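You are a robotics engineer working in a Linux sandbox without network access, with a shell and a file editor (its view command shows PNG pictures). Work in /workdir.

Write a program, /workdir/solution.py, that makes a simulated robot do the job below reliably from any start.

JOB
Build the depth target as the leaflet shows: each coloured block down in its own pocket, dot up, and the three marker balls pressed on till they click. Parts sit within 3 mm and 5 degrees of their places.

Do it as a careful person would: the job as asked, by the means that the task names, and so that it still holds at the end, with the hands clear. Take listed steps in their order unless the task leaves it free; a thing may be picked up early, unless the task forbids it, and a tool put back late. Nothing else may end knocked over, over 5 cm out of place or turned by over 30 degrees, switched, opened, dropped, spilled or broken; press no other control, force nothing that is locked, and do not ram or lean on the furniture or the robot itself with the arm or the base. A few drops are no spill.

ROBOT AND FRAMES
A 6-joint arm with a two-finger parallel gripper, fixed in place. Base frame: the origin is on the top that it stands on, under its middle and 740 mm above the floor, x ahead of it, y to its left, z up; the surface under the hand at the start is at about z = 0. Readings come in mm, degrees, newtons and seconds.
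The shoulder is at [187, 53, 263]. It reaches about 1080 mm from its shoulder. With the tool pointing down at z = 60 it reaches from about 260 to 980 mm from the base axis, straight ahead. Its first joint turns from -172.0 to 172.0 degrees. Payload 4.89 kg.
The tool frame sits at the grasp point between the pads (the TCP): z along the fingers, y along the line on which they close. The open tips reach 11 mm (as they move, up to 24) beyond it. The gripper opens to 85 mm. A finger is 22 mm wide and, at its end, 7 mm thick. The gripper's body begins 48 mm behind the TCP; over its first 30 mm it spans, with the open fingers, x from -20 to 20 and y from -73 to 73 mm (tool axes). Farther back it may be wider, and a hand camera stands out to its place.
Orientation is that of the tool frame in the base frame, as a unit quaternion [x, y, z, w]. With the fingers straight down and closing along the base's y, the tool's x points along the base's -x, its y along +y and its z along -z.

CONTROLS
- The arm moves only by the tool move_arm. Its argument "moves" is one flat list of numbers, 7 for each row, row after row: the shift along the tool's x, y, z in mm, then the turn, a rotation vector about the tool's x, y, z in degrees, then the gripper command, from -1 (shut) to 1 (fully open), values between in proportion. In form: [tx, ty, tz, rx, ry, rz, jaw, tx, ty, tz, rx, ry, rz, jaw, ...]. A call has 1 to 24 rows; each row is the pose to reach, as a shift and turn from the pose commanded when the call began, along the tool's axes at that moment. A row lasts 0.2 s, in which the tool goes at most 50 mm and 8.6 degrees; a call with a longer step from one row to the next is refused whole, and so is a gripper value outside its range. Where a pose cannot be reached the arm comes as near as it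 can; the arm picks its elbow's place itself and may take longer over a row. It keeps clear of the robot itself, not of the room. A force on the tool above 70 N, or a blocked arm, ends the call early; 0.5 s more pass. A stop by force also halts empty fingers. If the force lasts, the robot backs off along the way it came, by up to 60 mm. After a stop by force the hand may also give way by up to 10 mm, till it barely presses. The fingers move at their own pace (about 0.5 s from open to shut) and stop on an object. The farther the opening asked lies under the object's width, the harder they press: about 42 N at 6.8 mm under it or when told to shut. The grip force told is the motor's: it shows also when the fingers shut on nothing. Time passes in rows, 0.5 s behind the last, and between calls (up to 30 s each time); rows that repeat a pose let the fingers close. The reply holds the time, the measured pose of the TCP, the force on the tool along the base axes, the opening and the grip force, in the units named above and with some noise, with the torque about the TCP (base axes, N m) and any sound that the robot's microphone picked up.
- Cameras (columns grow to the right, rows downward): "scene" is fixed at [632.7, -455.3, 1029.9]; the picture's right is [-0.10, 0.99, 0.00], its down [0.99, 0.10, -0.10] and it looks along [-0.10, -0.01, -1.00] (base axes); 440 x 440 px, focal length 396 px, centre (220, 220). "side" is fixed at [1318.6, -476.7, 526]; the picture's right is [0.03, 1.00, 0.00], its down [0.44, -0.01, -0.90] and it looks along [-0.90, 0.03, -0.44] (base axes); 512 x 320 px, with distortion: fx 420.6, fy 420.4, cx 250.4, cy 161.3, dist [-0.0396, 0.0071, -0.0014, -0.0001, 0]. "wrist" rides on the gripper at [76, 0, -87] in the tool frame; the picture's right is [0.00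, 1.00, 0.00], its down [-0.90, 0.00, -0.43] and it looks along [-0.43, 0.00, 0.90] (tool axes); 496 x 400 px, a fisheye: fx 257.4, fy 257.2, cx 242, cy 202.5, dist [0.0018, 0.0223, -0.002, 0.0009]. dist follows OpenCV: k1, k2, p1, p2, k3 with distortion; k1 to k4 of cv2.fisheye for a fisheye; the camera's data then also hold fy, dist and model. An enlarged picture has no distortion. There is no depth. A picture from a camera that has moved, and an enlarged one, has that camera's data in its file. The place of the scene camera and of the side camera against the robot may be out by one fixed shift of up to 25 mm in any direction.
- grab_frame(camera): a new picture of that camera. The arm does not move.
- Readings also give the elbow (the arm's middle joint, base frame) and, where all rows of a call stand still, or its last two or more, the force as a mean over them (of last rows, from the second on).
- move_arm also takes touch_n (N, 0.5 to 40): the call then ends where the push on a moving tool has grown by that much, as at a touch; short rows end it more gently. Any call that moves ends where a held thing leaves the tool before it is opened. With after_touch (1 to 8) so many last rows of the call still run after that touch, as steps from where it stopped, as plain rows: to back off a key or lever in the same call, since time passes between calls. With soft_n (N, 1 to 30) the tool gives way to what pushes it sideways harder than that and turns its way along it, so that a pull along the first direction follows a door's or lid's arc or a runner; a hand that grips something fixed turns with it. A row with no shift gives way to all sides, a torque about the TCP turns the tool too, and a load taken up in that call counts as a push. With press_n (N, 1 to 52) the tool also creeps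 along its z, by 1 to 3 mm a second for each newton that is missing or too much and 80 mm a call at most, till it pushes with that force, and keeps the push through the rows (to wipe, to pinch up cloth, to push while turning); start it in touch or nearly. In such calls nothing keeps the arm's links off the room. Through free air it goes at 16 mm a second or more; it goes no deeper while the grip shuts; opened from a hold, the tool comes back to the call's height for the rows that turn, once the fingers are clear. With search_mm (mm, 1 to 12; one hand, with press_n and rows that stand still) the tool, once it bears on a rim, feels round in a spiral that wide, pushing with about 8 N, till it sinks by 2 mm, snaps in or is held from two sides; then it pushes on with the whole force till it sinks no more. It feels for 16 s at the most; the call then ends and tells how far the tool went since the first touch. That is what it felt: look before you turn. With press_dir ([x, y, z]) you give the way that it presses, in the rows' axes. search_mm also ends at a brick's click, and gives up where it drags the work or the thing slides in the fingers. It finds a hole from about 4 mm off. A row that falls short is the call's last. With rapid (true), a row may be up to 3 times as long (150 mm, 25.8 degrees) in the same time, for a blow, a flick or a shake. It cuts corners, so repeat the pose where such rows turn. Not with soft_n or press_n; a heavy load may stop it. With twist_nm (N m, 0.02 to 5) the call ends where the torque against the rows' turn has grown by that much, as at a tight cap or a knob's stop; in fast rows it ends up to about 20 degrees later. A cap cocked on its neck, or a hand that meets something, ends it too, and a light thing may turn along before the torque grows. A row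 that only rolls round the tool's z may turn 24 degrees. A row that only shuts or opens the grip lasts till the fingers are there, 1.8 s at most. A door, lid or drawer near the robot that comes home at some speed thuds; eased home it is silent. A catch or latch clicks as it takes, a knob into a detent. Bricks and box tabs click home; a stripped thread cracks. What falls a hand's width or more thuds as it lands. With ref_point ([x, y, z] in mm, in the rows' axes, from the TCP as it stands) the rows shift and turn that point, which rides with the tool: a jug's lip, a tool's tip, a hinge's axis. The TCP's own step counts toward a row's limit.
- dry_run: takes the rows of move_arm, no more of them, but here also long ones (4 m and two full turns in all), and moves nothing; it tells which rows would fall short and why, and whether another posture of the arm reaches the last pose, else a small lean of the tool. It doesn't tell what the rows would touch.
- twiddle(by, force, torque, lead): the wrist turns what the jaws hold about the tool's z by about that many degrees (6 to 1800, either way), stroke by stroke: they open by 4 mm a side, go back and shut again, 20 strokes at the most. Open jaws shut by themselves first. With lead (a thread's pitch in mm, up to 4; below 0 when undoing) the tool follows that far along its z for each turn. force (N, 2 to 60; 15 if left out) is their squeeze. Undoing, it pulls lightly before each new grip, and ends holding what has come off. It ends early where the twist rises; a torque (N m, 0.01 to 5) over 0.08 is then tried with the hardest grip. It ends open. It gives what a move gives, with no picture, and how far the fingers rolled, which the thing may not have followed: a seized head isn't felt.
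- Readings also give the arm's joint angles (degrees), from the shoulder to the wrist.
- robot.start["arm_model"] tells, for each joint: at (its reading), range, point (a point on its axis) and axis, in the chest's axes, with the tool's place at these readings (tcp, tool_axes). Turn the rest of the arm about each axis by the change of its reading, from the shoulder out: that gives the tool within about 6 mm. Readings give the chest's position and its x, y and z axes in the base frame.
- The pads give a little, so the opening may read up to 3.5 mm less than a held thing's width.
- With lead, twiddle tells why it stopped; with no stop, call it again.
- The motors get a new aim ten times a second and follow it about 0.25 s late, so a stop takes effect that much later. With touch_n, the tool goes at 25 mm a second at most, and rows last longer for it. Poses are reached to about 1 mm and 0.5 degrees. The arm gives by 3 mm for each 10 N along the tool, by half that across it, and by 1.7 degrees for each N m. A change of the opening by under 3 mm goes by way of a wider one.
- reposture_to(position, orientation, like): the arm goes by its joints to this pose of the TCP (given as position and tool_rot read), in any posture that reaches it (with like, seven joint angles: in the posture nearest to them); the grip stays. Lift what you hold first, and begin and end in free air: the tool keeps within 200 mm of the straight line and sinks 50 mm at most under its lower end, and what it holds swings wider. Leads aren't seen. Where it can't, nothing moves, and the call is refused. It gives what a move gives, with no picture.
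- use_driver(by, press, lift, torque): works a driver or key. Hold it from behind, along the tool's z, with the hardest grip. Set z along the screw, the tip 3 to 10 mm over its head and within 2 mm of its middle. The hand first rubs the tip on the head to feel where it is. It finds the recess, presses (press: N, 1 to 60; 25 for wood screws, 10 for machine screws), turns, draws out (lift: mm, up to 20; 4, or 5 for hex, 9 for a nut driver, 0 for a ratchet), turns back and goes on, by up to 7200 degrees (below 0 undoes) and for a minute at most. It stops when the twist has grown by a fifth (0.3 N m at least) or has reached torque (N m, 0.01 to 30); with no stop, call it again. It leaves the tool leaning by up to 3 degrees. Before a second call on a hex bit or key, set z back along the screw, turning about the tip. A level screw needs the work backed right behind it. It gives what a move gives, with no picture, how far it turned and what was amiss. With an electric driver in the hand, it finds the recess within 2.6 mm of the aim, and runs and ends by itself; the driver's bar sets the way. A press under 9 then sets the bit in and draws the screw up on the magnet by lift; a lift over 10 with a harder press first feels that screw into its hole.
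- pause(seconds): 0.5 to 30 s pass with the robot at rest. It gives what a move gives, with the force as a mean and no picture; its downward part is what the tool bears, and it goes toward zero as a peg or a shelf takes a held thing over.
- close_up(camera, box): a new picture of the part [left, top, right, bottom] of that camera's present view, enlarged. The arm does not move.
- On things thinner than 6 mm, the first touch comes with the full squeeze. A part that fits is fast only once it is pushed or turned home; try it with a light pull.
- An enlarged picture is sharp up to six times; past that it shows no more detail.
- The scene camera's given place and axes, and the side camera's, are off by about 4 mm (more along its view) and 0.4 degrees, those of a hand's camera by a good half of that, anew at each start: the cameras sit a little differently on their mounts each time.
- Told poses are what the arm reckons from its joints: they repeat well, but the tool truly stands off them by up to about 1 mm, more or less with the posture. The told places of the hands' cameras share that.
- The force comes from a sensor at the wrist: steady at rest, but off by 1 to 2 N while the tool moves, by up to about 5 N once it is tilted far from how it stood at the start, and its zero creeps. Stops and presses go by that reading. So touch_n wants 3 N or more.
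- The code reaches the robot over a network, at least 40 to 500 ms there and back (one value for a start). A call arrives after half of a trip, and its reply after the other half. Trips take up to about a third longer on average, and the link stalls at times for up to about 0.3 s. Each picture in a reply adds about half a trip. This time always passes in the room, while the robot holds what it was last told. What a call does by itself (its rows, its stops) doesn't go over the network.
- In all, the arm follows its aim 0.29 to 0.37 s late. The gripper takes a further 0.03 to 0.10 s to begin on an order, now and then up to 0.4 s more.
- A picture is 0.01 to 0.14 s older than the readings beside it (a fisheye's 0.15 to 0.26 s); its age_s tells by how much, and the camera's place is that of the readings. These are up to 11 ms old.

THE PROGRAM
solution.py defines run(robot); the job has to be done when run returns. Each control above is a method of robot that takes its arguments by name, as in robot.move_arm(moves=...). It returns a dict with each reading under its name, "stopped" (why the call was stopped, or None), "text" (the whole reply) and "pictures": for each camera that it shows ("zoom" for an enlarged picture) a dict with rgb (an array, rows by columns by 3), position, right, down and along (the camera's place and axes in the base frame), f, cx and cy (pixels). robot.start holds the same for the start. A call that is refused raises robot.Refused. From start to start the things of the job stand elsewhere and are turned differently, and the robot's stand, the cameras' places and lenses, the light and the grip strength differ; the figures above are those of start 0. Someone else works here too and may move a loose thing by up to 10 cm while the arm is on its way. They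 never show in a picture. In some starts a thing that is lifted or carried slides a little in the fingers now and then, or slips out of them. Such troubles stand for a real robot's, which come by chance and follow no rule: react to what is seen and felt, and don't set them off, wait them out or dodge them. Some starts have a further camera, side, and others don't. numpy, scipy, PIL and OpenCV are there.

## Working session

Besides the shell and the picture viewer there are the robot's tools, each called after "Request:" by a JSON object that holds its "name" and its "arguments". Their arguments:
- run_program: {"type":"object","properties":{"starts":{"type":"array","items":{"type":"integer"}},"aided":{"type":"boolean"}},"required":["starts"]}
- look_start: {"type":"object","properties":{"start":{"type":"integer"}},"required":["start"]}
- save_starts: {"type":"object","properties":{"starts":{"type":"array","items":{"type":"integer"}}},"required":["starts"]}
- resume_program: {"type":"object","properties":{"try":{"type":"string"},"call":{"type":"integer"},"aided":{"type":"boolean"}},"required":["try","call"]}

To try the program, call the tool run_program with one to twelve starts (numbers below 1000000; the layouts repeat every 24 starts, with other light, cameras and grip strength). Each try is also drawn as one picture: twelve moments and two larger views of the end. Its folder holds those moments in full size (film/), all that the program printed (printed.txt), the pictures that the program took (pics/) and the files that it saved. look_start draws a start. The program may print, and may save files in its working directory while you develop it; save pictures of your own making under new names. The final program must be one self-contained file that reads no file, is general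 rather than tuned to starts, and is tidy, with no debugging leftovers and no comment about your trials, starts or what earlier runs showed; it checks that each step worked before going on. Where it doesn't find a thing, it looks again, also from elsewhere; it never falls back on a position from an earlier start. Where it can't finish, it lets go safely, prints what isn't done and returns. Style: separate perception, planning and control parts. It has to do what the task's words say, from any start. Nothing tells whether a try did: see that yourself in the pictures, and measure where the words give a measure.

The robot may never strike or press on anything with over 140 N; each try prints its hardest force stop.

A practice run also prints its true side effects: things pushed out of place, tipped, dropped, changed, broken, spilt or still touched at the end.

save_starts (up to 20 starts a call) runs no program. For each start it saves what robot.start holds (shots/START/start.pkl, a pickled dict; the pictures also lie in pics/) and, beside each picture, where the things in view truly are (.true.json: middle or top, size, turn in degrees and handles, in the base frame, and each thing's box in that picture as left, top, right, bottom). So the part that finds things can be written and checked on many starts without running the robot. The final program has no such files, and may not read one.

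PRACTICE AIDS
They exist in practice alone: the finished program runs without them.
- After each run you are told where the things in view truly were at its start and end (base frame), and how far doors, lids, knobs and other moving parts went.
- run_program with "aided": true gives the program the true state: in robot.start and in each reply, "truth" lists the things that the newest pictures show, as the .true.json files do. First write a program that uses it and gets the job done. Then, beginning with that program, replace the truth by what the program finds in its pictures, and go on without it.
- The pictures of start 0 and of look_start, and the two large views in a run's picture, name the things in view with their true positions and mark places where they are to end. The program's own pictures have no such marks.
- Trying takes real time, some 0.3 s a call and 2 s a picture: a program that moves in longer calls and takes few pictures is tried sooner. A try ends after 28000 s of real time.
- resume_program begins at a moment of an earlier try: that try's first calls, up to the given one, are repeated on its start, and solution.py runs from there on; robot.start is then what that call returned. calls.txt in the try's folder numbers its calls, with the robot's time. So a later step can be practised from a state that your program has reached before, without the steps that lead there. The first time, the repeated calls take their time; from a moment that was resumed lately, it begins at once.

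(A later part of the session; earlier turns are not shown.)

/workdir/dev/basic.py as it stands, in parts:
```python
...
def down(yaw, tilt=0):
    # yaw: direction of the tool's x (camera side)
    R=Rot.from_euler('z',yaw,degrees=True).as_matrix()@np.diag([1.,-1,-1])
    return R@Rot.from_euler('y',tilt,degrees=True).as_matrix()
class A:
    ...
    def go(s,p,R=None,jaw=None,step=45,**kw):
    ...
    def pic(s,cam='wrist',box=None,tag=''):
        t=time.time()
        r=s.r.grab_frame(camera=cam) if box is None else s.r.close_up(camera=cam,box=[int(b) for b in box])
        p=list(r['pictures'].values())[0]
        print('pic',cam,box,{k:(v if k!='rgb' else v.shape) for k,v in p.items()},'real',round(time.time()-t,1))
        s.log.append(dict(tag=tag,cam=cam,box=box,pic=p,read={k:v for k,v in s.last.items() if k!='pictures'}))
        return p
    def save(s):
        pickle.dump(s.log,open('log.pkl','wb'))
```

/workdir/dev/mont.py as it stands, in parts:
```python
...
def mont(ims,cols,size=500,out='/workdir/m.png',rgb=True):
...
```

View /workdir/m.png

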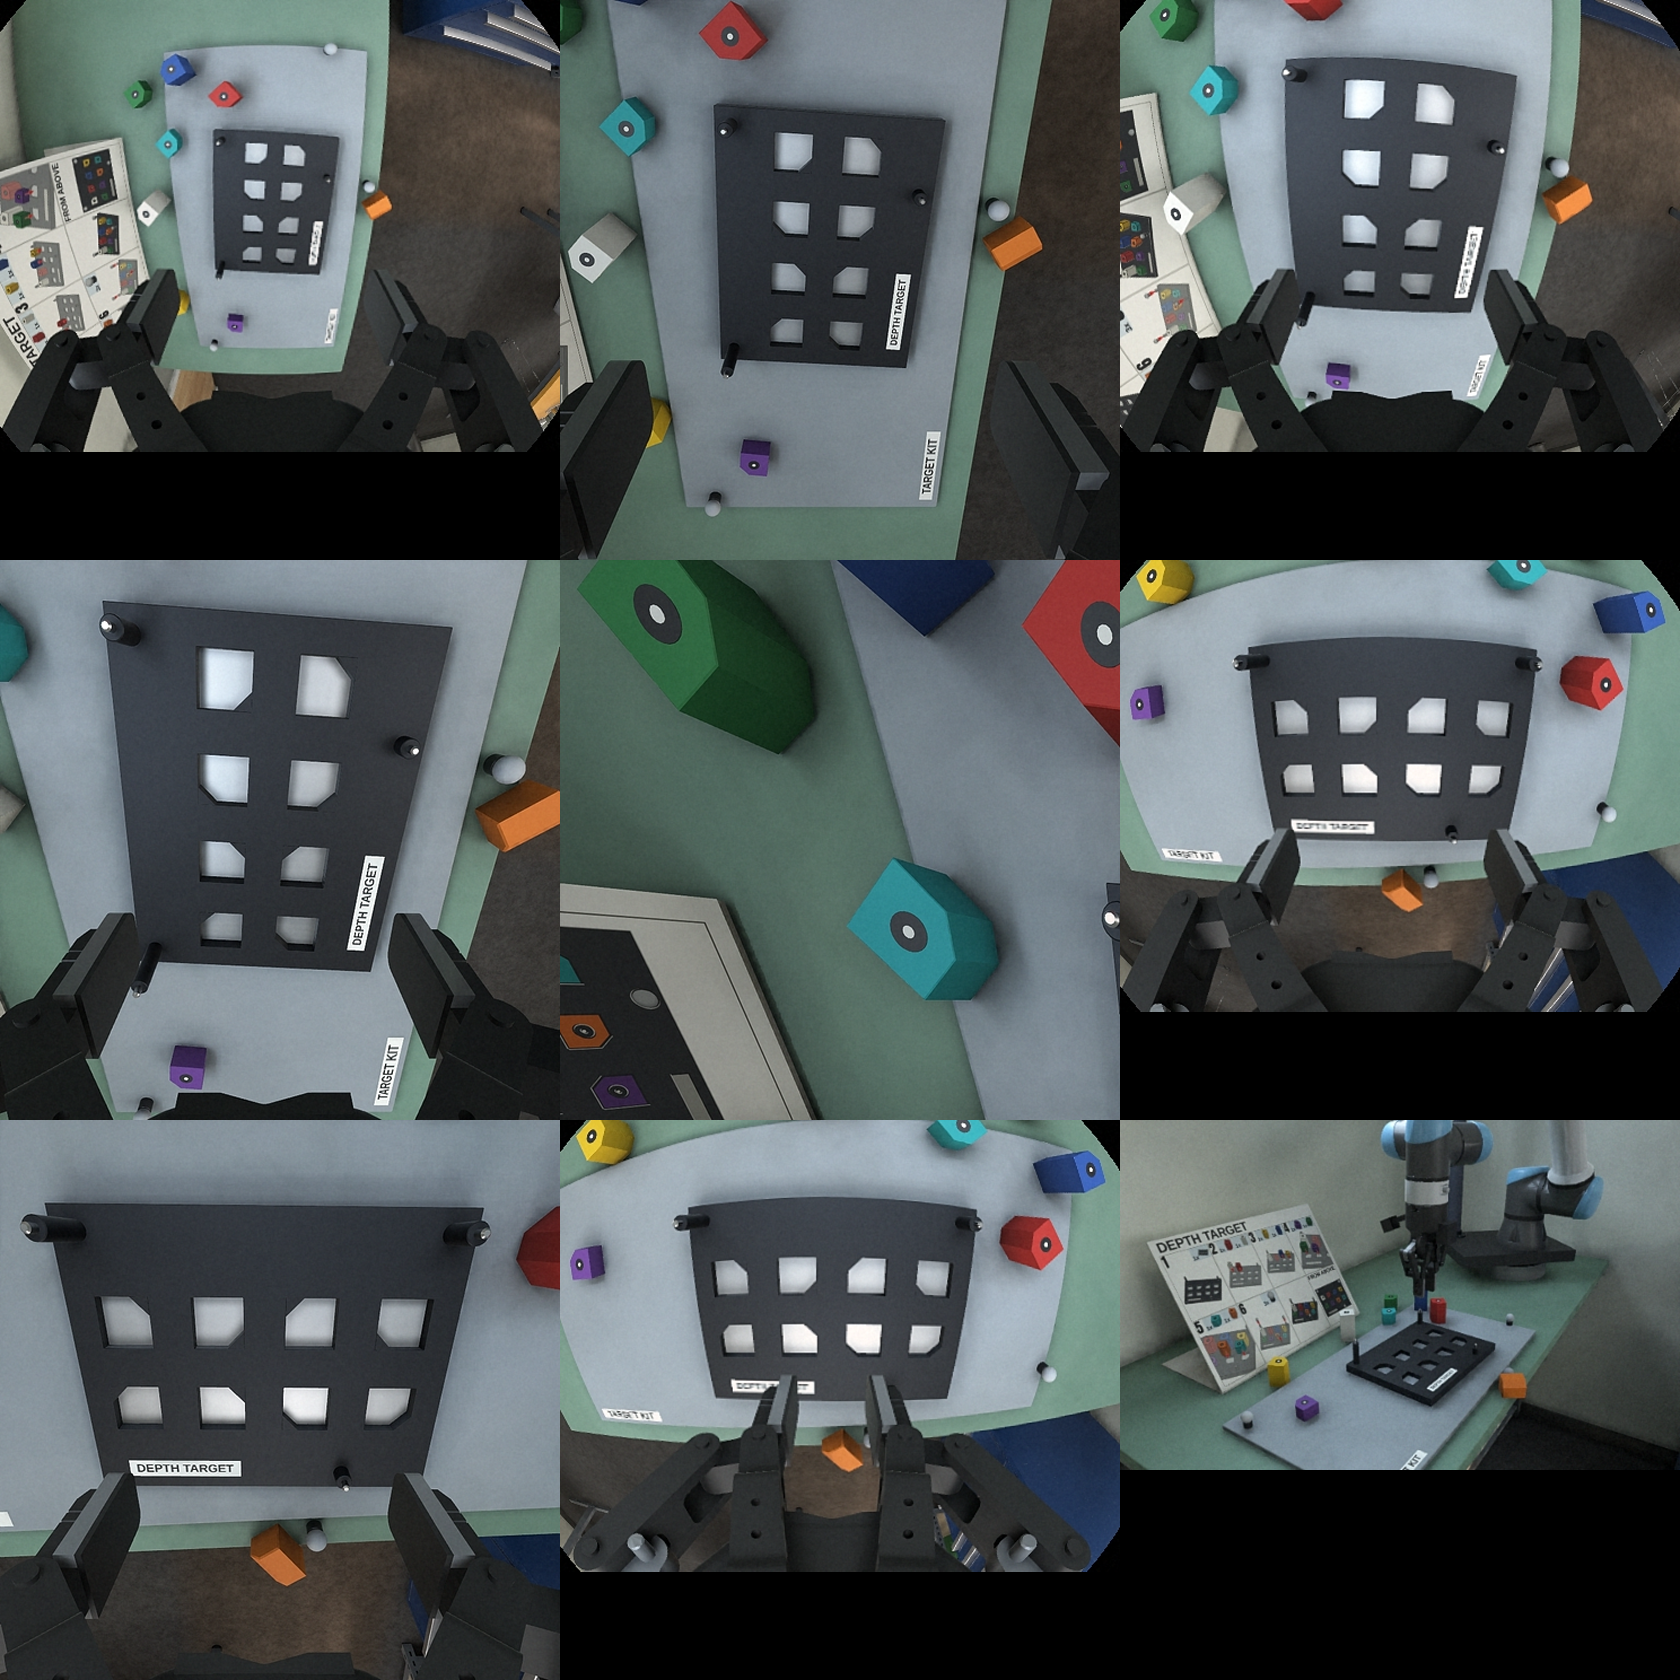

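```bash
cd /workdir; cat >> dev/basic.py <<'E'
CAMP=np.array([76.,0,-87]); 
CAMR=np.array([[0,-0.9025,-0.4307],[1,0,0],[0,-0.4307,0.9025]])
def fish(P):
    x,y,z=P; r=np.hypot(x,y); th=np.arctan2(r,z); k=[0.0018,0.0223,-0.002,0.0009]
    d=th*(1+k[0]*th**2+k[1]*th**4+k[2]*th**6+k[3]*th**8)/max(r,1e-9)
    return np.array([242+257.4*x*d,202.5+257.2*y*d])
def box_for(a,X,rad):
    R=Rot.from_quat(a.last['tool_rot']).as_matrix(); p=np.array(a.last['position'])
    P=CAMR.T@(R.T@(np.array(X)-p)-CAMP); c=fish(P); h=257*rad/np.linalg.norm(P)
    return [max(0,c[0]-h),max(0,c[1]-h),min(496,c[0]+h),min(400,c[1]+h)]
def look(a,X,yaw,tilt,dist,off=12):
    R=down(yaw,tilt); d=np.array([-np.sin(np.radians(off)),0,np.cos(np.radians(off))])
    a.go(np.array(X)-R@(CAMP+d*dist),R)
E
cat dev/basic.py - > solution.py <<'E'
def run(robot):
    a=A(robot)
    a.go(a.p+[0,0,100])
    C=np.array([769,-134,22.]); 
    def P(x,y,z): return np.array([769-x,-134-y,z])
    posts=[P(-112,84,70),P(112,84,55),P(60,-80,35)]
    a.go([700,-100,400],down(180))
    for yaw in (180,90,0):
        look(a,C,yaw,0,270,15); a.pic(box=box_for(a,C,150),tag='plate')
        for q in (P(-60,0,22),P(60,0,22)): a.pic(box=box_for(a,q,75),tag='plate')
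    for yaw in (60,120):
        look(a,C,yaw,-35,300,15); a.pic(box=box_for(a,C,150),tag='plate')
        for q in posts: a.pic(box=box_for(a,q,45),tag='post')
    a.go([700,-100,250],down(180))
    look(a,P(0,0,22),270,0,270,15); a.pic(box=box_for(a,C,150),tag='plate')
    a.go([700,-100,250],down(180))
    B=[617,63,24]
    look(a,B,120,-50,200,10); a.pic(box=box_for(a,B,30),tag='ball')
    look(a,B,120,0,170,10); a.pic(box=box_for(a,B,30),tag='ball')
    a.go([700,-100,250],down(180))
    B=[684,-328,9]
    look(a,B,90,0,220,10); a.pic(box=box_for(a,B,30),tag='ball')
    look(a,B,90,-45,220,10); a.pic(box=box_for(a,B,30),tag='ball')
    a.go([750,-100,150],down(90))
    s=a.pic('side')
    a.save()
E
```

```text
(no output)
```

Request:
{"name": "run_program", "arguments": {"starts": [19]}}

```text
start 19: the program ran to its end; ended at 48 s after 39 calls; force stops 0; side effects: none; picture: runs/005_start19/film.png
truly, at the start (base frame, mm): target plate middle [769.0, -134.0, 45.0], turned -180.0 degrees; white block middle [1060.0, 26.0, 43.0], turned 84.0 degrees; red block middle [505.0, -69.0, 37.0], turned 37.0 degrees; blue block middle [533.0, -159.0, 40.0], turned -25.0 degrees; yellow block middle [1045.0, -151.0, 34.0], turned 71.0 degrees; green block middle [495.0, 31.0, 28.0], turned -155.0 degrees; purple block middle [948.0, -143.0, 22.0], turned -40.0 degrees; orange block middle [891.0, -295.0, 21.0], turned -40.0 degrees; teal block middle [701.0, 46.0, 25.0], turned -33.0 degrees; marker ball middle [964.0, 28.0, 24.0], turned 1.0 degrees; marker ball middle [617.0, 63.0, 24.0], turned -90.0 degrees; marker ball middle [684.0, -328.0, 9.0], turned -177.0 degrees; leaflet middle [811.0, -464.0, 133.0], turned -180.0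 degrees; target kit board middle [769.0, -94.0, 5.0], turned -180.0 degrees
truly, at the end (base frame, mm): target plate middle [769.0, -134.0, 45.0], turned -180.0 degrees; white block middle [1060.0, 26.0, 43.0], turned 84.0 degrees; red block middle [505.0, -69.0, 37.0], turned 37.0 degrees; blue block middle [533.0, -159.0, 40.0], turned -25.0 degrees; yellow block middle [1045.0, -151.0, 34.0], turned 71.0 degrees; green block middle [495.0, 31.0, 28.0], turned -155.0 degrees; purple block middle [948.0, -143.0, 22.0], turned -40.0 degrees; orange block middle [891.0, -295.0, 21.0], turned -40.0 degrees; teal block middle [701.0, 46.0, 25.0], turned -33.0 degrees; marker ball middle [964.0, 28.0, 24.0], turned 1.0 degrees; marker ball middle [617.0, 63.0, 24.0], turned -90.0 degrees; marker ball middle [684.0, -328.0, 9.0], turned -177.0 degrees; target kit board middle [769.0, -94.0, 5.0], turned -180.0 degrees; leaflet middle [811.0, -464.0, 133.0], turned -180.0 degrees
4(170.07166772819386)] {'position': array([529.9, 212.5, 124.4]), 'right': array([0.8646, 0.5024, 0.0017]), 'down': array([ 0.1239, -0.2166,  0.9684]), 'along': array([ 0.4868, -0.837 , -0.2495]), 'f': 1504.8, 'cx': 250.8, 'cy': 687.0, 'age_s': 0.242, 'rgb': (496, 496, 3)} real 1.5
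go [640.2  22.7 104.4] -> [640.3, 22.9, 104.9] rot err [-0.04  0.16 -0.16] None [] [-1.2, 0.5, 0.6] 85.0 0.1 t 37.3 real 2.6
pic wrist [np.float64(196.72620901606462), np.float64(87.99194159903982), np.float64(287.0830439085698), np.float64(178.34877649154498)] {'position': array([602.5,  87.8, 191.2]), 'right': array([0.8657, 0.5005, 0.001 ]), 'down': array([ 0.4518, -0.7823,  0.4288]), 'along': array([ 0.2154, -0.3708, -0.9034]), 'f': 1268.0, 'cx': 250.6, 'cy': 616.6, 'age_s': 0.245, 'rgb': (496, 496, 3)} real 1.2
go [ 700. -100.  250.] -> [699.5, -99.6, 250.5] rot err [-0.11 -0.23  0.23] None [] [0.2, 0.1, 0.6] 85.0 0.1 t 40.0 real 2.2
go [ 684.  -365.8  138.7] -> [683.7, -365.5, 138.8] rot err [0.   0.16 0.08] None [] [-0.3, 0.3, 0.7] 85.0 0.1 t 43.2 real 2.6
pic wrist [np.float64(207.30437441736817), np.float64(98.5757742234556), np.float64(277.2803685254835), np.float64(168.55176833157094)] {'position': array([ 683.6, -290.2,  225.7]), 'right': array([ 1.0e+00, -1.1e-03, -6.0e-04]), 'down': array([-7.000e-04, -9.047e-01,  4.259e-01]), 'along': array([-0.0011, -0.4259, -0.9047]), 'f': 1668.0, 'cx': 247.8, 'cy': 721.0, 'age_s': 0.241, 'rgb': (496, 496, 3)} real 1.2
go [ 684.  -263.   127.4] -> [683.4, -262.9, 128.2] rot err [-0.22 -0.    0.09] None [] [-2.3, 0.1, 0.0] 85.0 0.0 t 45.6 real 1.4
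pic wrist [np.float64(207.07722791389978), np.float64(97.22812238845837), np.float64(276.9861988440483), np.float64(167.1370933186069)] {'position': array([ 683.1, -148. ,  135.4]), 'right': array([1.    , 0.0021, 0.0035]), 'down': array([-0.0026, -0.3345,  0.9424]), 'along': array([ 0.0032, -0.9424, -0.3345]), 'f': 1662.5, 'cx': 251.5, 'cy': 726.9, 'age_s': 0.252, 'rgb': (496, 496, 3)} real 1.5
go [ 750. -100.  150.] -> [749.5, -98.9, 150.9] rot err [-0.08  0.08 -0.16] None [] [-0.8, -0.6, 0.3] 85.0 0.0 t 48.0 real 1.3
pic side None {'position': array([1371.7,  468.4,  435.3]), 'right': array([-0.6911,  0.7228,  0.    ]), 'down': array([ 0.2536,  0.2424, -0.9364]), 'along': array([-0.6768, -0.6472, -0.3508]), 'f': 420.6, 'cx': 250.4, 'cy': 161.3, 'fy': 420.4, 'dist': array([-0.0396,  0.0071, -0.0014, -0.0001,  0.    ]), 'model': 'radial', 'age_s': 0.096, 'rgb': (320, 512, 3)} real 1.0
```

```bash
cd /workdir; python3 -c "
import sys;sys.path.insert(0,'dev');from mont import *;import pickle
L=pickle.load(open('runs/005_start19/log.pkl','rb'))
print([(i,l['tag']) for i,l in enumerate(L)])
mont([L[i]['pic']['rgb'] for i in (4,9,10,11,12,13,14,15,18,19,20,21)],4,440)"
```

```text
[(0, 'plate'), (1, 'plate'), (2, 'plate'), (3, 'plate'), (4, 'plate'), (5, 'plate'), (6, 'plate'), (7, 'plate'), (8, 'plate'), (9, 'plate'), (10, 'post'), (11, 'post'), (12, 'post'), (13, 'plate'), (14, 'post'), (15, 'post'), (16, 'post'), (17, 'plate'), (18, 'ball'), (19, 'ball'), (20, 'ball'), (21, 'ball'), (22, '')]
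```

View /workdir/m.png

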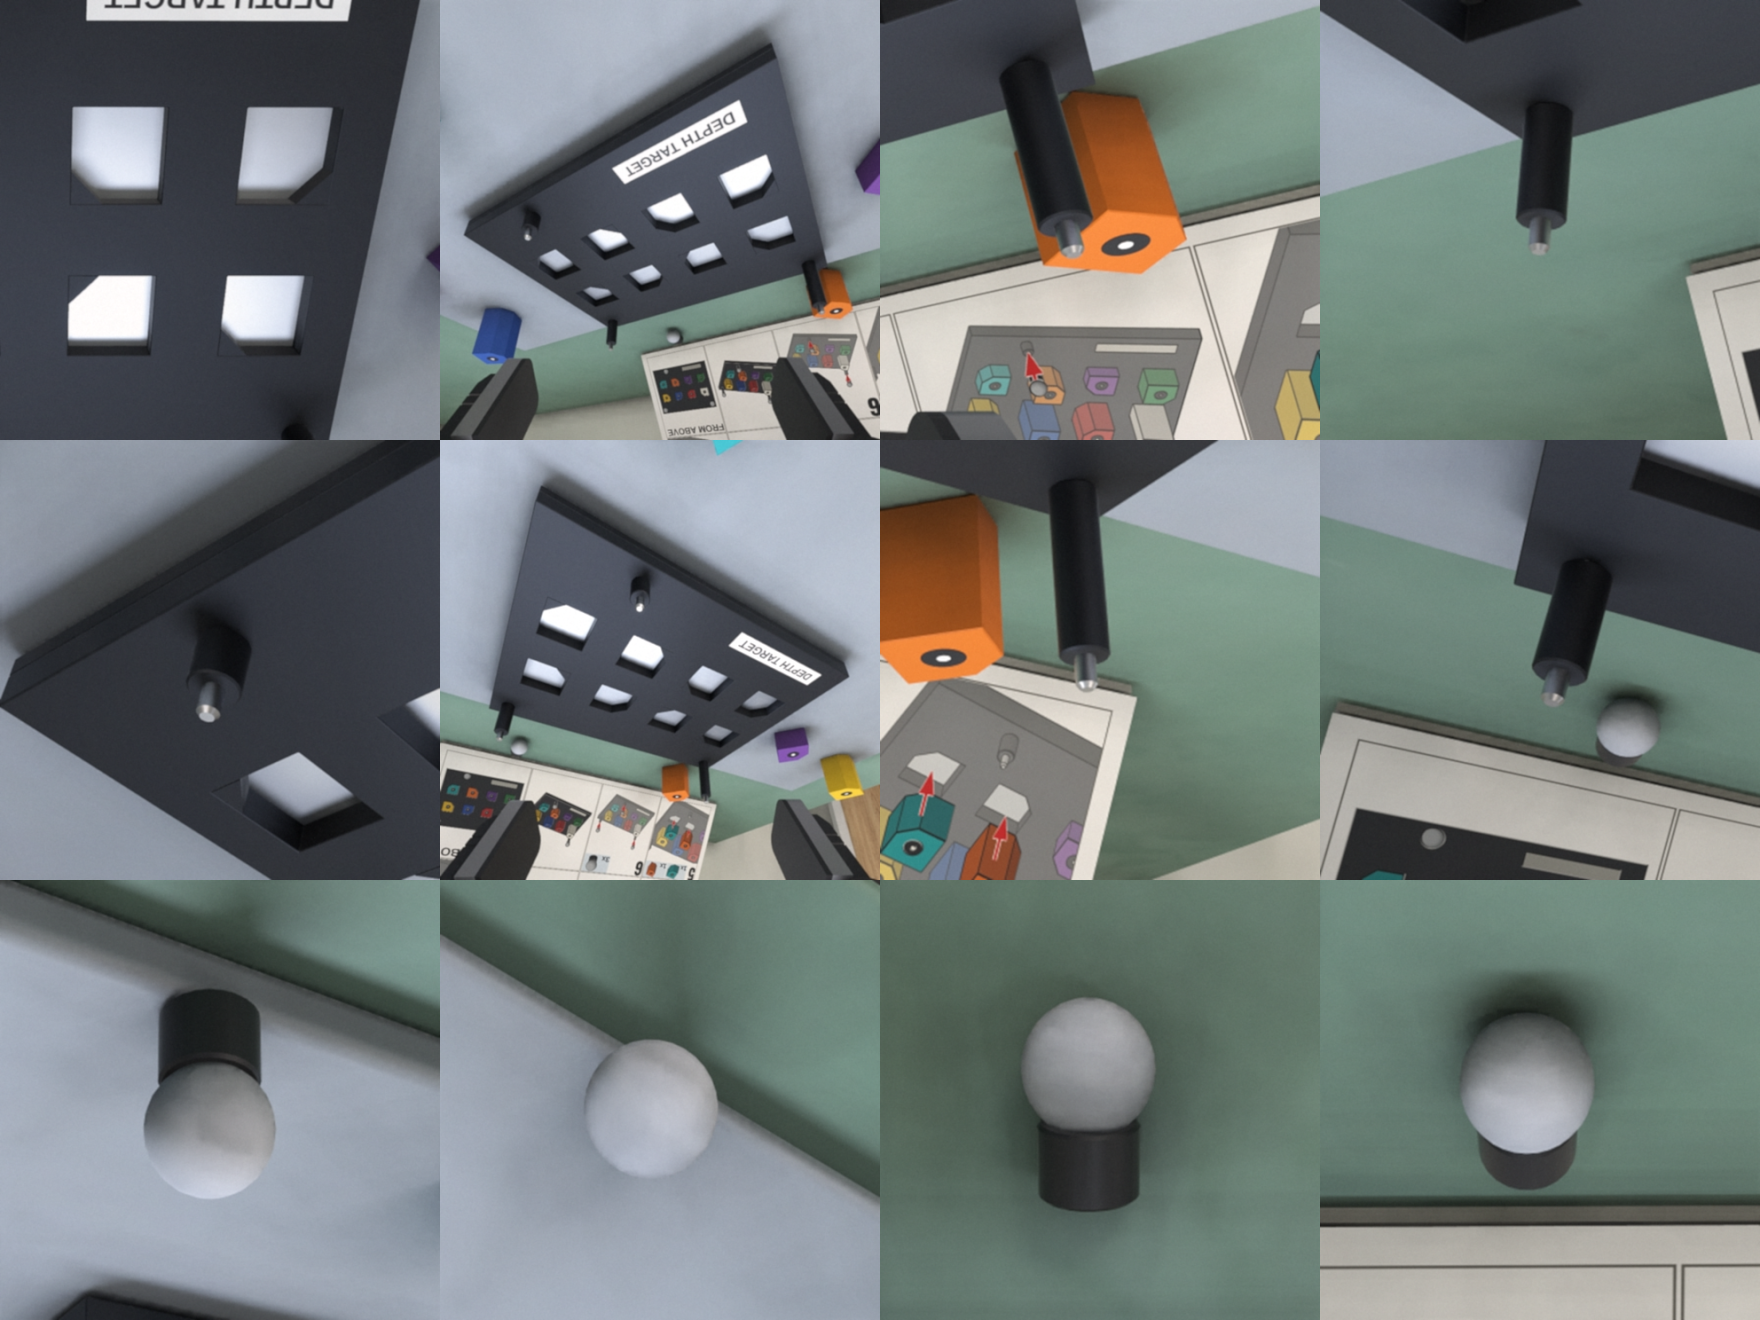

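```bash
cd /workdir; cat > dev/rect.py <<'E'
import sys;sys.path.insert(0,'dev');from mont import *;import pickle
L=pickle.load(open('runs/005_start19/log.pkl','rb'))
def proj(p,X):
    d=X-p['position']; z=d@p['along']; return np.stack([p['cx']+p['f']*(d@p['right'])/z,p['cy']+p['f']*(d@p['down'])/z],-1)
out=[]
for i in (3,17):
    p=L[i]['pic']
    xs=np.arange(-140,140,1/3); ys=np.arange(110,-110,-1/3)
    X,Y=np.meshgrid(xs,ys); W=np.stack([769-X,-134-Y,X*0+24],-1)
    uv=proj(p,W).astype(np.float32)-0.5
    im=cv2.remap(p['rgb'],uv[...,0],uv[...,1],cv2.INTER_CUBIC)
    for x in range(-120,121,30): cv2.line(im,(int((x+140)*3),0),(int((x+140)*3),660),(255,0,0),1)
    for y in range(-90,91,30): cv2.line(im,(0,int((110-y)*3)),(840,int((110-y)*3)),(255,0,0),1)
    out.append(im)
cv2.imwrite('m.png',np.hstack(out)[...,::-1])
E
python3 dev/rect.py
python3 - <<'E'
import pickle,numpy as np
from scipy.spatial.transform import Rotation as Rot
np.set_printoptions(precision=2,suppress=True)
for s in (0,5,11,21):
    d=pickle.load(open(f'/workdir/shots/{s}/start.pkl','rb')); m=d['arm_model']
    P=np.array(m['point']);A=np.array(m['axis']);tcp=np.array(m['tcp']);ax=np.array(m['tool_axes'])
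    for j in range(6,-1,-1):
        if j==2: continue
        R=Rot.from_rotvec(-A[j]/np.linalg.norm(A[j])*np.radians(m['at'][j])).as_matrix()
        P[j+1:]=(P[j+1:]-P[j])@R.T+P[j];A[j+1:]=A[j+1:]@R.T;tcp=R@(tcp-P[j])+P[j];ax=ax@R.T
    print(s,d['chest position'],P[[0,1,3,4,5,6]].tolist().__repr__() if 0 else P[[0,1,3,4,5,6]].ravel(),A[[0,1,3,4,5,6]].ravel(),tcp,ax.ravel(),m['range'])
E
```

```text
0 [-1.6, 1.4, 263.1] [ 60.     0.     0.    60.   137.97   0.    60.02   6.96 424.99  60.01
   6.98 816.95  59.99 134.01 816.95 160.04 234.03 816.91] [ 0.  0.  1.  0.  1.  0.  0.  1. -0. -0. -1. -0. -1.  0.  0.  0.  1.  0.] [160.06 376.03 816.95] [-1.  0.  0.  0. -0.  1.  0.  1.  0.] [[-170.0, 170.0], [-95.0, 112.0], [0.0, 0.0], [2.0, 164.0], [-66.0, 273.0], [-170.0, 170.0], [-175.0, 175.0]]
5 [-1.1, 0.1, 263.1] [ 60.     0.     0.    59.97 137.96   0.    59.97   6.99 425.    59.98
   7.   817.07  59.95 133.93 817.07 159.87 233.88 817.11] [ 0.  0.  1. -0.  1.  0. -0.  1.  0.  0. -1.  0. -1. -0.  0. -0.  1.  0.] [159.91 375.98 817.09] [-1. -0.  0.  0. -0.  1. -0.  1.  0.] [[-170.0, 170.0], [-95.0, 112.0], [0.0, 0.0], [2.0, 164.0], [-66.0, 273.0], [-170.0, 170.0], [-175.0, 175.0]]
11 [0.1, 0.1, 262.9] [ 60.     0.     0.    59.98 138.     0.    60.05   6.98 425.05  60.06
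   6.99 817.08  60.01 134.02 817.08 160.04 234.06 817.02] [ 0.  0.  1. -0.  1.  0. -0.  1. -0.  0. -1.  0. -1. -0.  0. -0.  1. -0.] [160.03 376.06 817.08] [-1. -0.  0.  0.  0.  1. -0.  1. -0.] [[-170.0, 170.0], [-95.0, 112.0], [0.0, 0.0], [2.0, 164.0], [-66.0, 273.0], [-170.0, 170.0], [-175.0, 175.0]]
21 [0.0, -0.0, 262.8] [ 60.     0.     0.    60.02 138.     0.    60.02   6.99 425.06  60.04
   6.99 817.    60.05 133.98 817.   160.05 233.92 817.03] [ 0.  0.  1.  0.  1.  0.  0.  1. -0. -0. -1.  0. -1.  0. -0.  0.  1. -0.] [160.09 376.02 817.07] [-1.  0. -0. -0.  0.  1.  0.  1. -0.] [[-170.0, 170.0], [-95.0, 112.0], [0.0, 0.0], [2.0, 164.0], [-66.0, 273.0], [-170.0, 170.0], [-175.0, 175.0]]
```

View /workdir/m.png

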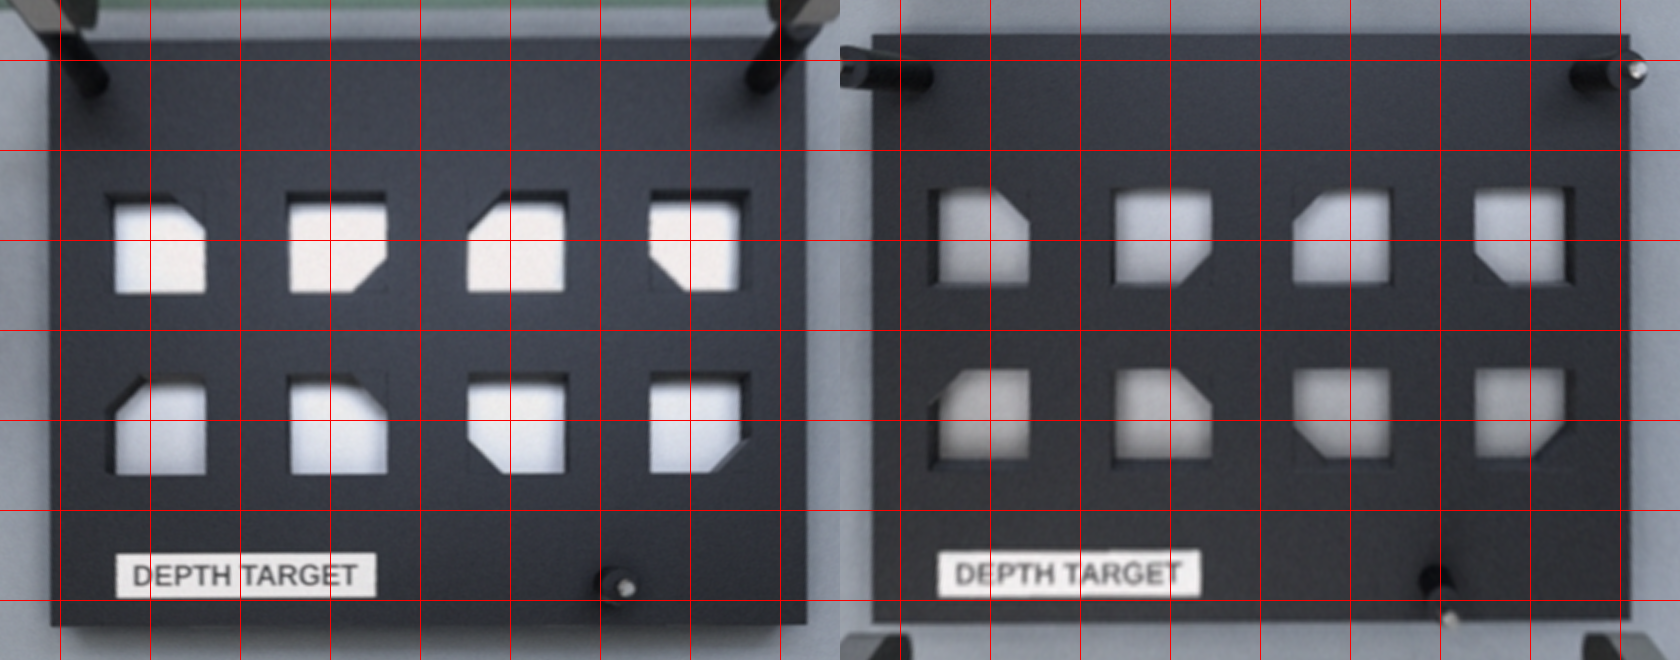

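```bash
cd /workdir; cat > dev/fitplate.py <<'E'
import sys;sys.path.insert(0,'dev');from mont import *;import pickle
from scipy.spatial.transform import Rotation as Rot
from scipy.optimize import least_squares
from scipy.ndimage import map_coordinates, gaussian_filter1d
np.set_printoptions(precision=2,suppress=True,linewidth=160)
L=pickle.load(open('runs/005_start19/log.pkl','rb'))[:18]
par=dict(px=60,py=60,oy=0,ox=0,w=33,ch=12,dep=8,T=14,keyz=0,lx0=-103,lx1=-16,ly0=-89,ly1=-74.5,
 p0x=-111,p0y=84,p0h=46,p1x=111,p1y=84,p1h=28,p2x=60,p2y=-83,p2h=14,pr=7,pinr=3,bias=0)
names=list(par)
keys=[(1,1),(1,-1),(-1,1),(-1,-1),(-1,1),(1,1),(-1,-1),(1,-1)]
def pocket(q,k):
    c=np.array([q['ox']+(k%4-1.5)*q['px'],q['oy']+(0.5-k//4)*q['py']]); h=q['w']/2; ch=q['ch']
    P=np.array([[h,-h],[h,h-ch],[h-ch,h],[-h,h],[-h,-h]])*keys[k]
    if keys[k][0]*keys[k][1]<0: P=P[::-1]
    return P+c
def cam(p,d):
    R=np.array([p['right'],p['down'],p['along']]).T
    W=Rot.from_euler('z',180,degrees=True).as_matrix()
    R=W.T@R; c=W.T@(p['position']-[769,-134,24])
    return c+d[:3], Rot.from_rotvec(d[3:]/300).as_matrix()@R
def proj(p,C,X):
    Y=(X-C[0])@C[1]; return Y[:,:2]/Y[:,2:]*p['f']+[p['cx'],p['cy']]
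def model(q,c):
    A=[];B=[];pol=[];ok=[]
    def seg(a,b,n,s,vis=True):
        t=np.linspace(0.12,0.88,n)[:,None]; X=a+(b-a)*t; A.append(X);B.append(X+(b-a)*0.01);pol.append(np.full(n,s));ok.append(np.full(n,True)&(vis(X) if callable(vis) else vis))
    def inside(P,X,m=1.0):
        e=np.roll(P,-1,0)-P; e=e/np.linalg.norm(e,axis=1)[:,None]
        return ((e[:,0]*(X[:,None,1]-P[:,1])-e[:,1]*(X[:,None,0]-P[:,0]))>m).all(1)
    def at(X,z): return X+(c-X)*((z-X[:,2])/(c[2]-X[:,2]))[:,None]
    for k in range(8):
        P=pocket(q,k)
        for i in range(5):
            a,b=P[i],P[(i+1)%5]; diag=abs(a[0]-b[0])>1 and abs(a[1]-b[1])>1
            z=-q['keyz'] if diag else 0
            seg(np.r_[a,z],np.r_[b,z],8,1,lambda X:inside(P,at(X,-q['dep']),0.5))
            seg(np.r_[a,-q['dep']],np.r_[b,-q['dep']],4,1,lambda X:inside(P,at(X,0),1.5))
    P=np.array([[q['lx0'],q['ly0']],[q['lx1'],q['ly0']],[q['lx1'],q['ly1']],[q['lx0'],q['ly1']]])
    for i in range(4): seg(np.r_[P[i],0],np.r_[P[(i+1)%4],0],14 if i%2==0 else 4,1)
    P=np.array([[-125,-97],[125,-97],[125,97],[-125,97.]])
    for i in range(4):
        a,b=P[i],P[(i+1)%4]; n=np.array([(b-a)[1],-(b-a)[0]]); f=n@(c[:2]-a)>0
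        seg(np.r_[a,0],np.r_[b,0],30,-1,not f)
        seg(np.r_[a,-q['T']],np.r_[b,-q['T']],10,-1,f)
    for k in range(3):
        o=np.array([q[f'p{k}x'],q[f'p{k}y'],0]);h=q[f'p{k}h'];u=(c-o)*[1,1,0];u/=np.linalg.norm(u);v=np.array([-u[1],u[0],0]);Z=np.array([0,0,1.])
        far=np.linalg.norm((c-o)[:2])>c[2]*0.8
        for s in (1,-1):
            seg(o+s*v*q['pr']+Z*2,o+s*v*q['pr']+Z*h,8,0,far)
            seg(o+s*v*q['pinr']+Z*(h+3),o+s*v*q['pinr']+Z*(h+9),4,0,far)
        for a in np.radians(np.r_[-70:71:10,110:141:10,220:251:10]):
            X=o+Z*h+q['pr']*(u*np.cos(a)+v*np.sin(a)); T=-u*np.sin(a)+v*np.cos(a)
            seg(X-T*.1,X+T*.1,1,0,far)
    return np.vstack(A),np.vstack(B),np.concatenate(pol),np.concatenate(ok)
x=np.r_[[float(par[n]) for n in names],np.zeros(6*len(L))]
G=[l['pic']['rgb'].astype(np.float32).mean(2) for l in L]
for rng in (4,2.5,1.5,1,0.8,0.6):
    q=dict(zip(names,x)); obs=[]
    for i,l in enumerate(L):
        p=l['pic'];C=cam(p,x[len(names)+6*i:][:6]);A,B,pol,ok=model(q,C[0]);u=proj(p,C,A);t=proj(p,C,B)-u;t/=np.linalg.norm(t,axis=1)[:,None];n=np.c_[t[:,1],-t[:,0]]
        r=max(2.,rng*p['f']/np.linalg.norm(C[0]-A,axis=1).mean()); s=np.arange(-r-2,r+2.01,0.25)
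        ok&=(u.min(1)>r+2)&(u.max(1)<494-r)
        S=u[:,None]+n[:,None]*s[:,None]; V=map_coordinates(G[i],[S[...,1]-.5,S[...,0]-.5],order=3,mode='nearest'); D=gaussian_filter1d(V,3,axis=1,order=1)*4
        D=np.where(pol[:,None]==0,abs(D),D*pol[:,None])[:,8:-8]; s=s[8:-8]; j=D.argmax(1); ok&=(j>0)&(j<len(s)-1)&(D.max(1)>np.where(pol==0,1.5,8)); j=j.clip(1,len(s)-2); k=np.arange(len(j))
        off=s[j]+0.25*0.5*(D[k,j-1]-D[k,j+1])/(D[k,j-1]-2*D[k,j]+D[k,j+1]-1e-9)
        obs.append((ok,u+n*off[:,None],n,pol))
    def res1(i,q,d):
        p=L[i]['pic'];C=cam(p,d);A=model(q,C[0])[0];ok,u,n,pol=obs[i]
        return np.r_[(((proj(p,C,A[ok])-u[ok])*n[ok]).sum(1)+q['bias']*pol[ok]),d*0.15]
    for it in range(2):
        H=np.zeros((len(x),len(x)));g=np.zeros(len(x));N=len(names);rs=[]
        for i in range(len(L)):
            idx=np.r_[0:N,N+6*i:N+6*i+6]; f=lambda y:res1(i,dict(zip(names,y[:N])),y[N:]); y=x[idx]; r0=f(y)
            J=np.array([(f(y+1e-3*e)-r0)/1e-3 for e in np.eye(len(y))]).T; w=1/(1+(r0/(0.5*rng))**2); w[-6:]=1
            H[np.ix_(idx,idx)]+=J.T@(J*w[:,None]); g[idx]+=J.T@(w*r0); rs.append(np.median(abs(r0)))
        x-=np.linalg.solve(H+1e-3*np.eye(len(x)),g)
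print({n:round(float(v),2) for n,v in zip(names,x)}); print(np.array(rs)); print(x[len(names):].reshape(-1,6)[[0,3,6,9,13,17]])
q=dict(zip(names,x)); out=[]
for i in (10,11,12,14,15,16):
    p=L[i]['pic'];C=cam(p,x[len(names)+6*i:][:6]);A,B,pol,ok=model(q,C[0]);im=cv2.resize(p['rgb'],None,fx=2,fy=2)
    im=(255*(im/255.)**.6).astype(np.uint8)
    A=np.vstack([A[ok]]+[[[q[f'p{k}x'],q[f'p{k}y'],q[f'p{k}h']+dz] for dz in (8,9,10)] for k in range(3)])
    for u in proj(p,C,A): cv2.circle(im,(int(u[0]*2),int(u[1]*2)),2,(255,0,0),-1)
    out.append(im[100:800,150:850])
mont(out,3,560)
E
time python3 dev/fitplate.py
```

```text
{'px': 59.96, 'py': 59.98, 'oy': -0.21, 'ox': 0.01, 'w': 32.82, 'ch': 11.34, 'dep': 9.6, 'T': 15.77, 'keyz': -0.27, 'lx0': -102.69, 'lx1': -17.36, 'ly0': -87.24, 'ly1': -73.14, 'p0x': -110.21, 'p0y': 83.2, 'p0h': 43.5, 'p1x': 109.94, 'p1y': 82.92, 'p1h': 28.67, 'p2x': 25.79, 'p2y': -103.78, 'p2h': 47.35, 'pr': 5.88, 'pinr': 2.01, 'bias': -0.26}
[0.09 0.1  0.05 0.06 0.06 0.06 0.09 0.09 0.08 0.15 0.92 0.13 0.08 0.14 0.15 0.82 0.07 0.07]
[[-2.32 -2.36 -2.7  -0.68 -1.28 -0.62]
 [-1.6   1.55 -2.9  -0.38  1.03 -0.98]
 [ 1.77  1.46 -3.29  1.13  0.24 -0.95]
 [-0.78  1.24 -2.01  0.16  0.94  0.66]
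 [-2.33 -0.41 -2.59 -0.46  0.03  0.44]
 [ 0.91 -2.63 -3.18  1.11 -2.09 -0.29]]
real	0m45.921s
user	0m45.450s
sys	0m0.226s
```

View /workdir/m.png

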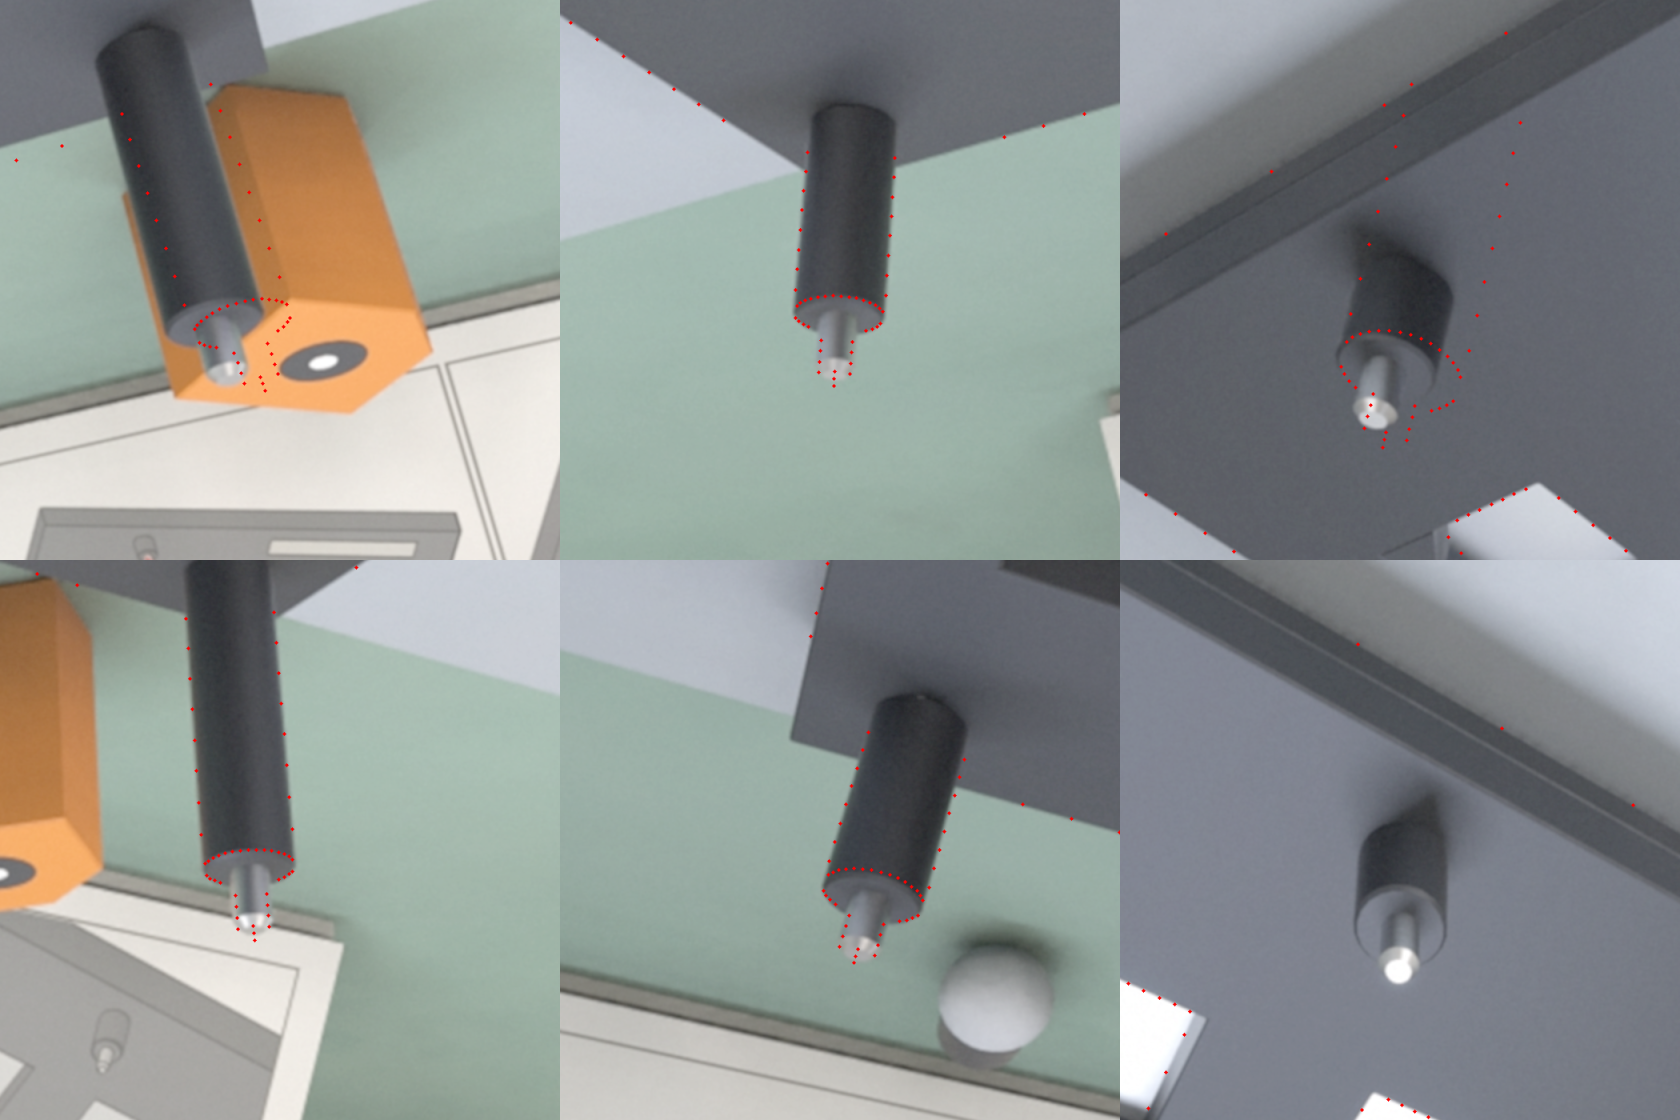

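```bash
cd /workdir; python3 - <<'E'
s=open('dev/fitplate.py').read()
s=s.replace("ch=12,dep=8,T=14,keyz=0,lx0=-103,lx1=-16,ly0=-89,ly1=-74.5","ch=11.4,dep=10,T=16,keyz=0,lx0=-102.6,lx1=-17.4,ly0=-87,ly1=-73")
s=s.replace("p0x=-111,p0y=84,p0h=46,p1x=111,p1y=84,p1h=28,p2x=60,p2y=-83,p2h=14,pr=7,pinr=3","p0x=-110,p0y=83,p0h=44,p1x=110,p1y=83,p1h=29,p2x=60,p2y=-83,p2h=14,pr=6,pinr=2.4")
s=s.replace("[769,-134,24]","[769,-134,26]")
s=s.replace("for rng in (4,2.5,1.5,1,0.8,0.6):\n","""grp=[0,0,0,3,3,3,6,6,6,9,9,9,9,13,13,13,13,17]
for rng in (4,2.5,1.5,1,0.8,0.6):
""")
s=s.replace("x[len(names)+6*i:]","x[len(names)+6*grp[i]:]").replace("N+6*i:N+6*i+6","N+6*grp[i]:N+6*grp[i]+6")
s=s.replace("obs.append((ok,","ok&=(pol!=0)|(rng<2)\n        obs.append((ok,")
s=s.replace("im[100:800,150:850]","im[200:750,250:800]").replace("mont(out,3,560)","mont(out,3,400)")
open('dev/fitplate.py','w').write(s)
E
python3 dev/fitplate.py
```

```text
{'px': 59.97, 'py': 60.0, 'oy': -0.17, 'ox': -0.0, 'w': 32.85, 'ch': 11.36, 'dep': 9.64, 'T': 15.72, 'keyz': -0.22, 'lx0': -102.71, 'lx1': -17.33, 'ly0': -87.32, 'ly1': -73.14, 'p0x': -109.99, 'p0y': 83.23, 'p0h': 43.43, 'p1x': 109.88, 'p1y': 82.63, 'p1h': 28.85, 'p2x': 62.45, 'p2y': -81.61, 'p2h': 11.13, 'pr': 5.9, 'pinr': 2.4, 'bias': -0.24}
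[0.13 0.1  0.1  0.16 0.08 0.09 0.14 0.11 0.12 0.23 0.25 0.14 0.17 0.16 0.19 0.18 0.46 0.07]
[[-2.72 -2.12 -0.82 -1.03 -1.64 -0.62]
 [-1.5   1.88 -0.72 -0.74  1.26 -0.71]
 [ 1.78  1.43 -1.06  1.14  0.2  -0.73]
 [-0.84  1.13 -0.44  0.54  0.98  0.54]
 [-2.41 -0.15 -0.12 -0.88 -0.    0.27]
 [ 0.91 -2.47 -1.19  0.97 -2.09 -0.28]]
```

View /workdir/m.png

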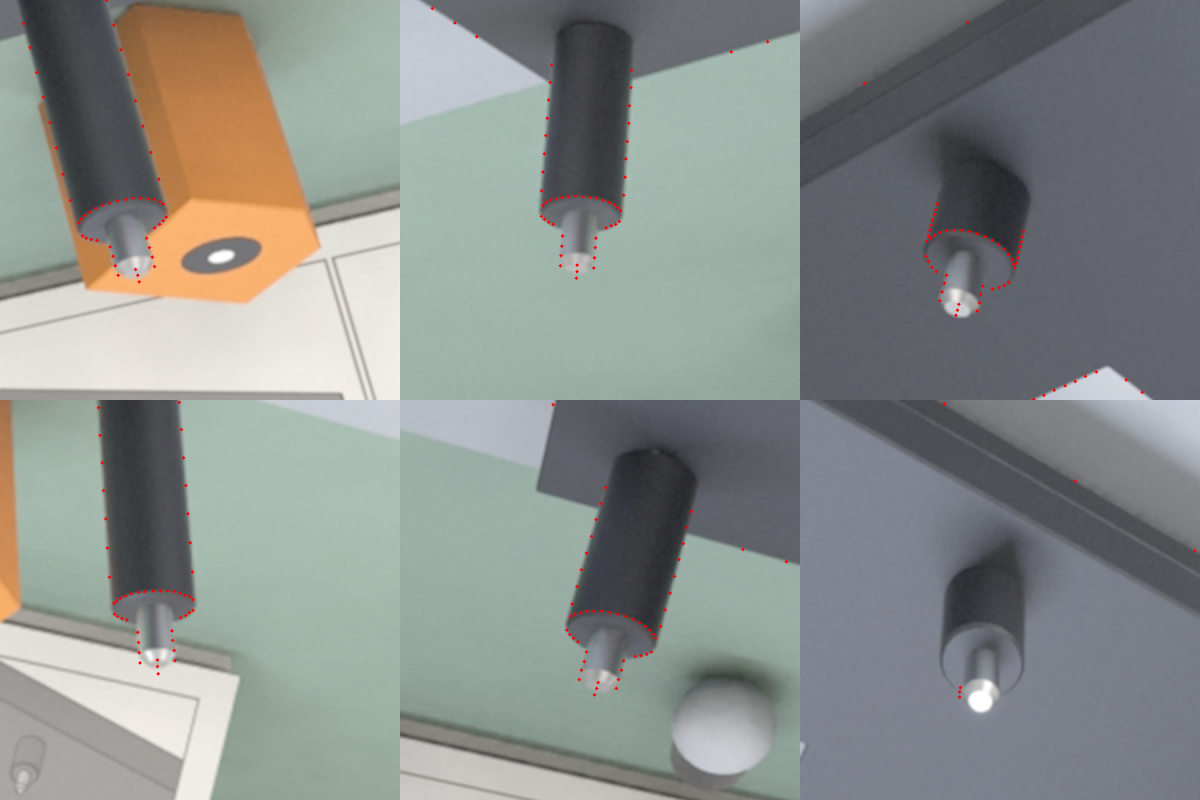

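```bash
cd /workdir; cat >> dev/fitplate.py <<'E'
pickle.dump([(L[i]['pic'],cam(L[i]['pic'],x[len(names)+6*grp[i]:][:6])) for i in range(18)],open('dev/platecams.pkl','wb'))
E
python3 dev/fitplate.py >/dev/null; cat > dev/tips.py <<'E'
import sys;sys.path.insert(0,'dev');from mont import *;import pickle
V=pickle.load(open('dev/platecams.pkl','rb'))
def proj(p,C,X):
    Y=(X-C[0])@C[1]; return Y[...,:2]/Y[...,2:]*p['f']+[p['cx'],p['cy']]
out=[]
for o in ([60,-83,24],[60,-83,14],[110,83,38]):
  n=0
  for p,C in V:
    g=np.arange(-12,12,0.1); X,Y=np.meshgrid(g,-g); uv=proj(p,C,np.stack([X,Y,X*0],-1)+o).astype(np.float32)-.5
    if uv.min()<0 or uv.max()>495 or n>=8: continue
    n+=1
    im=cv2.remap(p['rgb'],uv[...,0],uv[...,1],cv2.INTER_CUBIC); im=(255*(im/255.)**.6).astype(np.uint8)
    cv2.circle(im,(120,120),16 if o[2]!=14 else 60,(255,0,0),1); out.append(im)
  while len(out)%8: out.append(im*0)
mont(out,8,220)
E
python3 dev/tips.py
```

```text
(no output)
```

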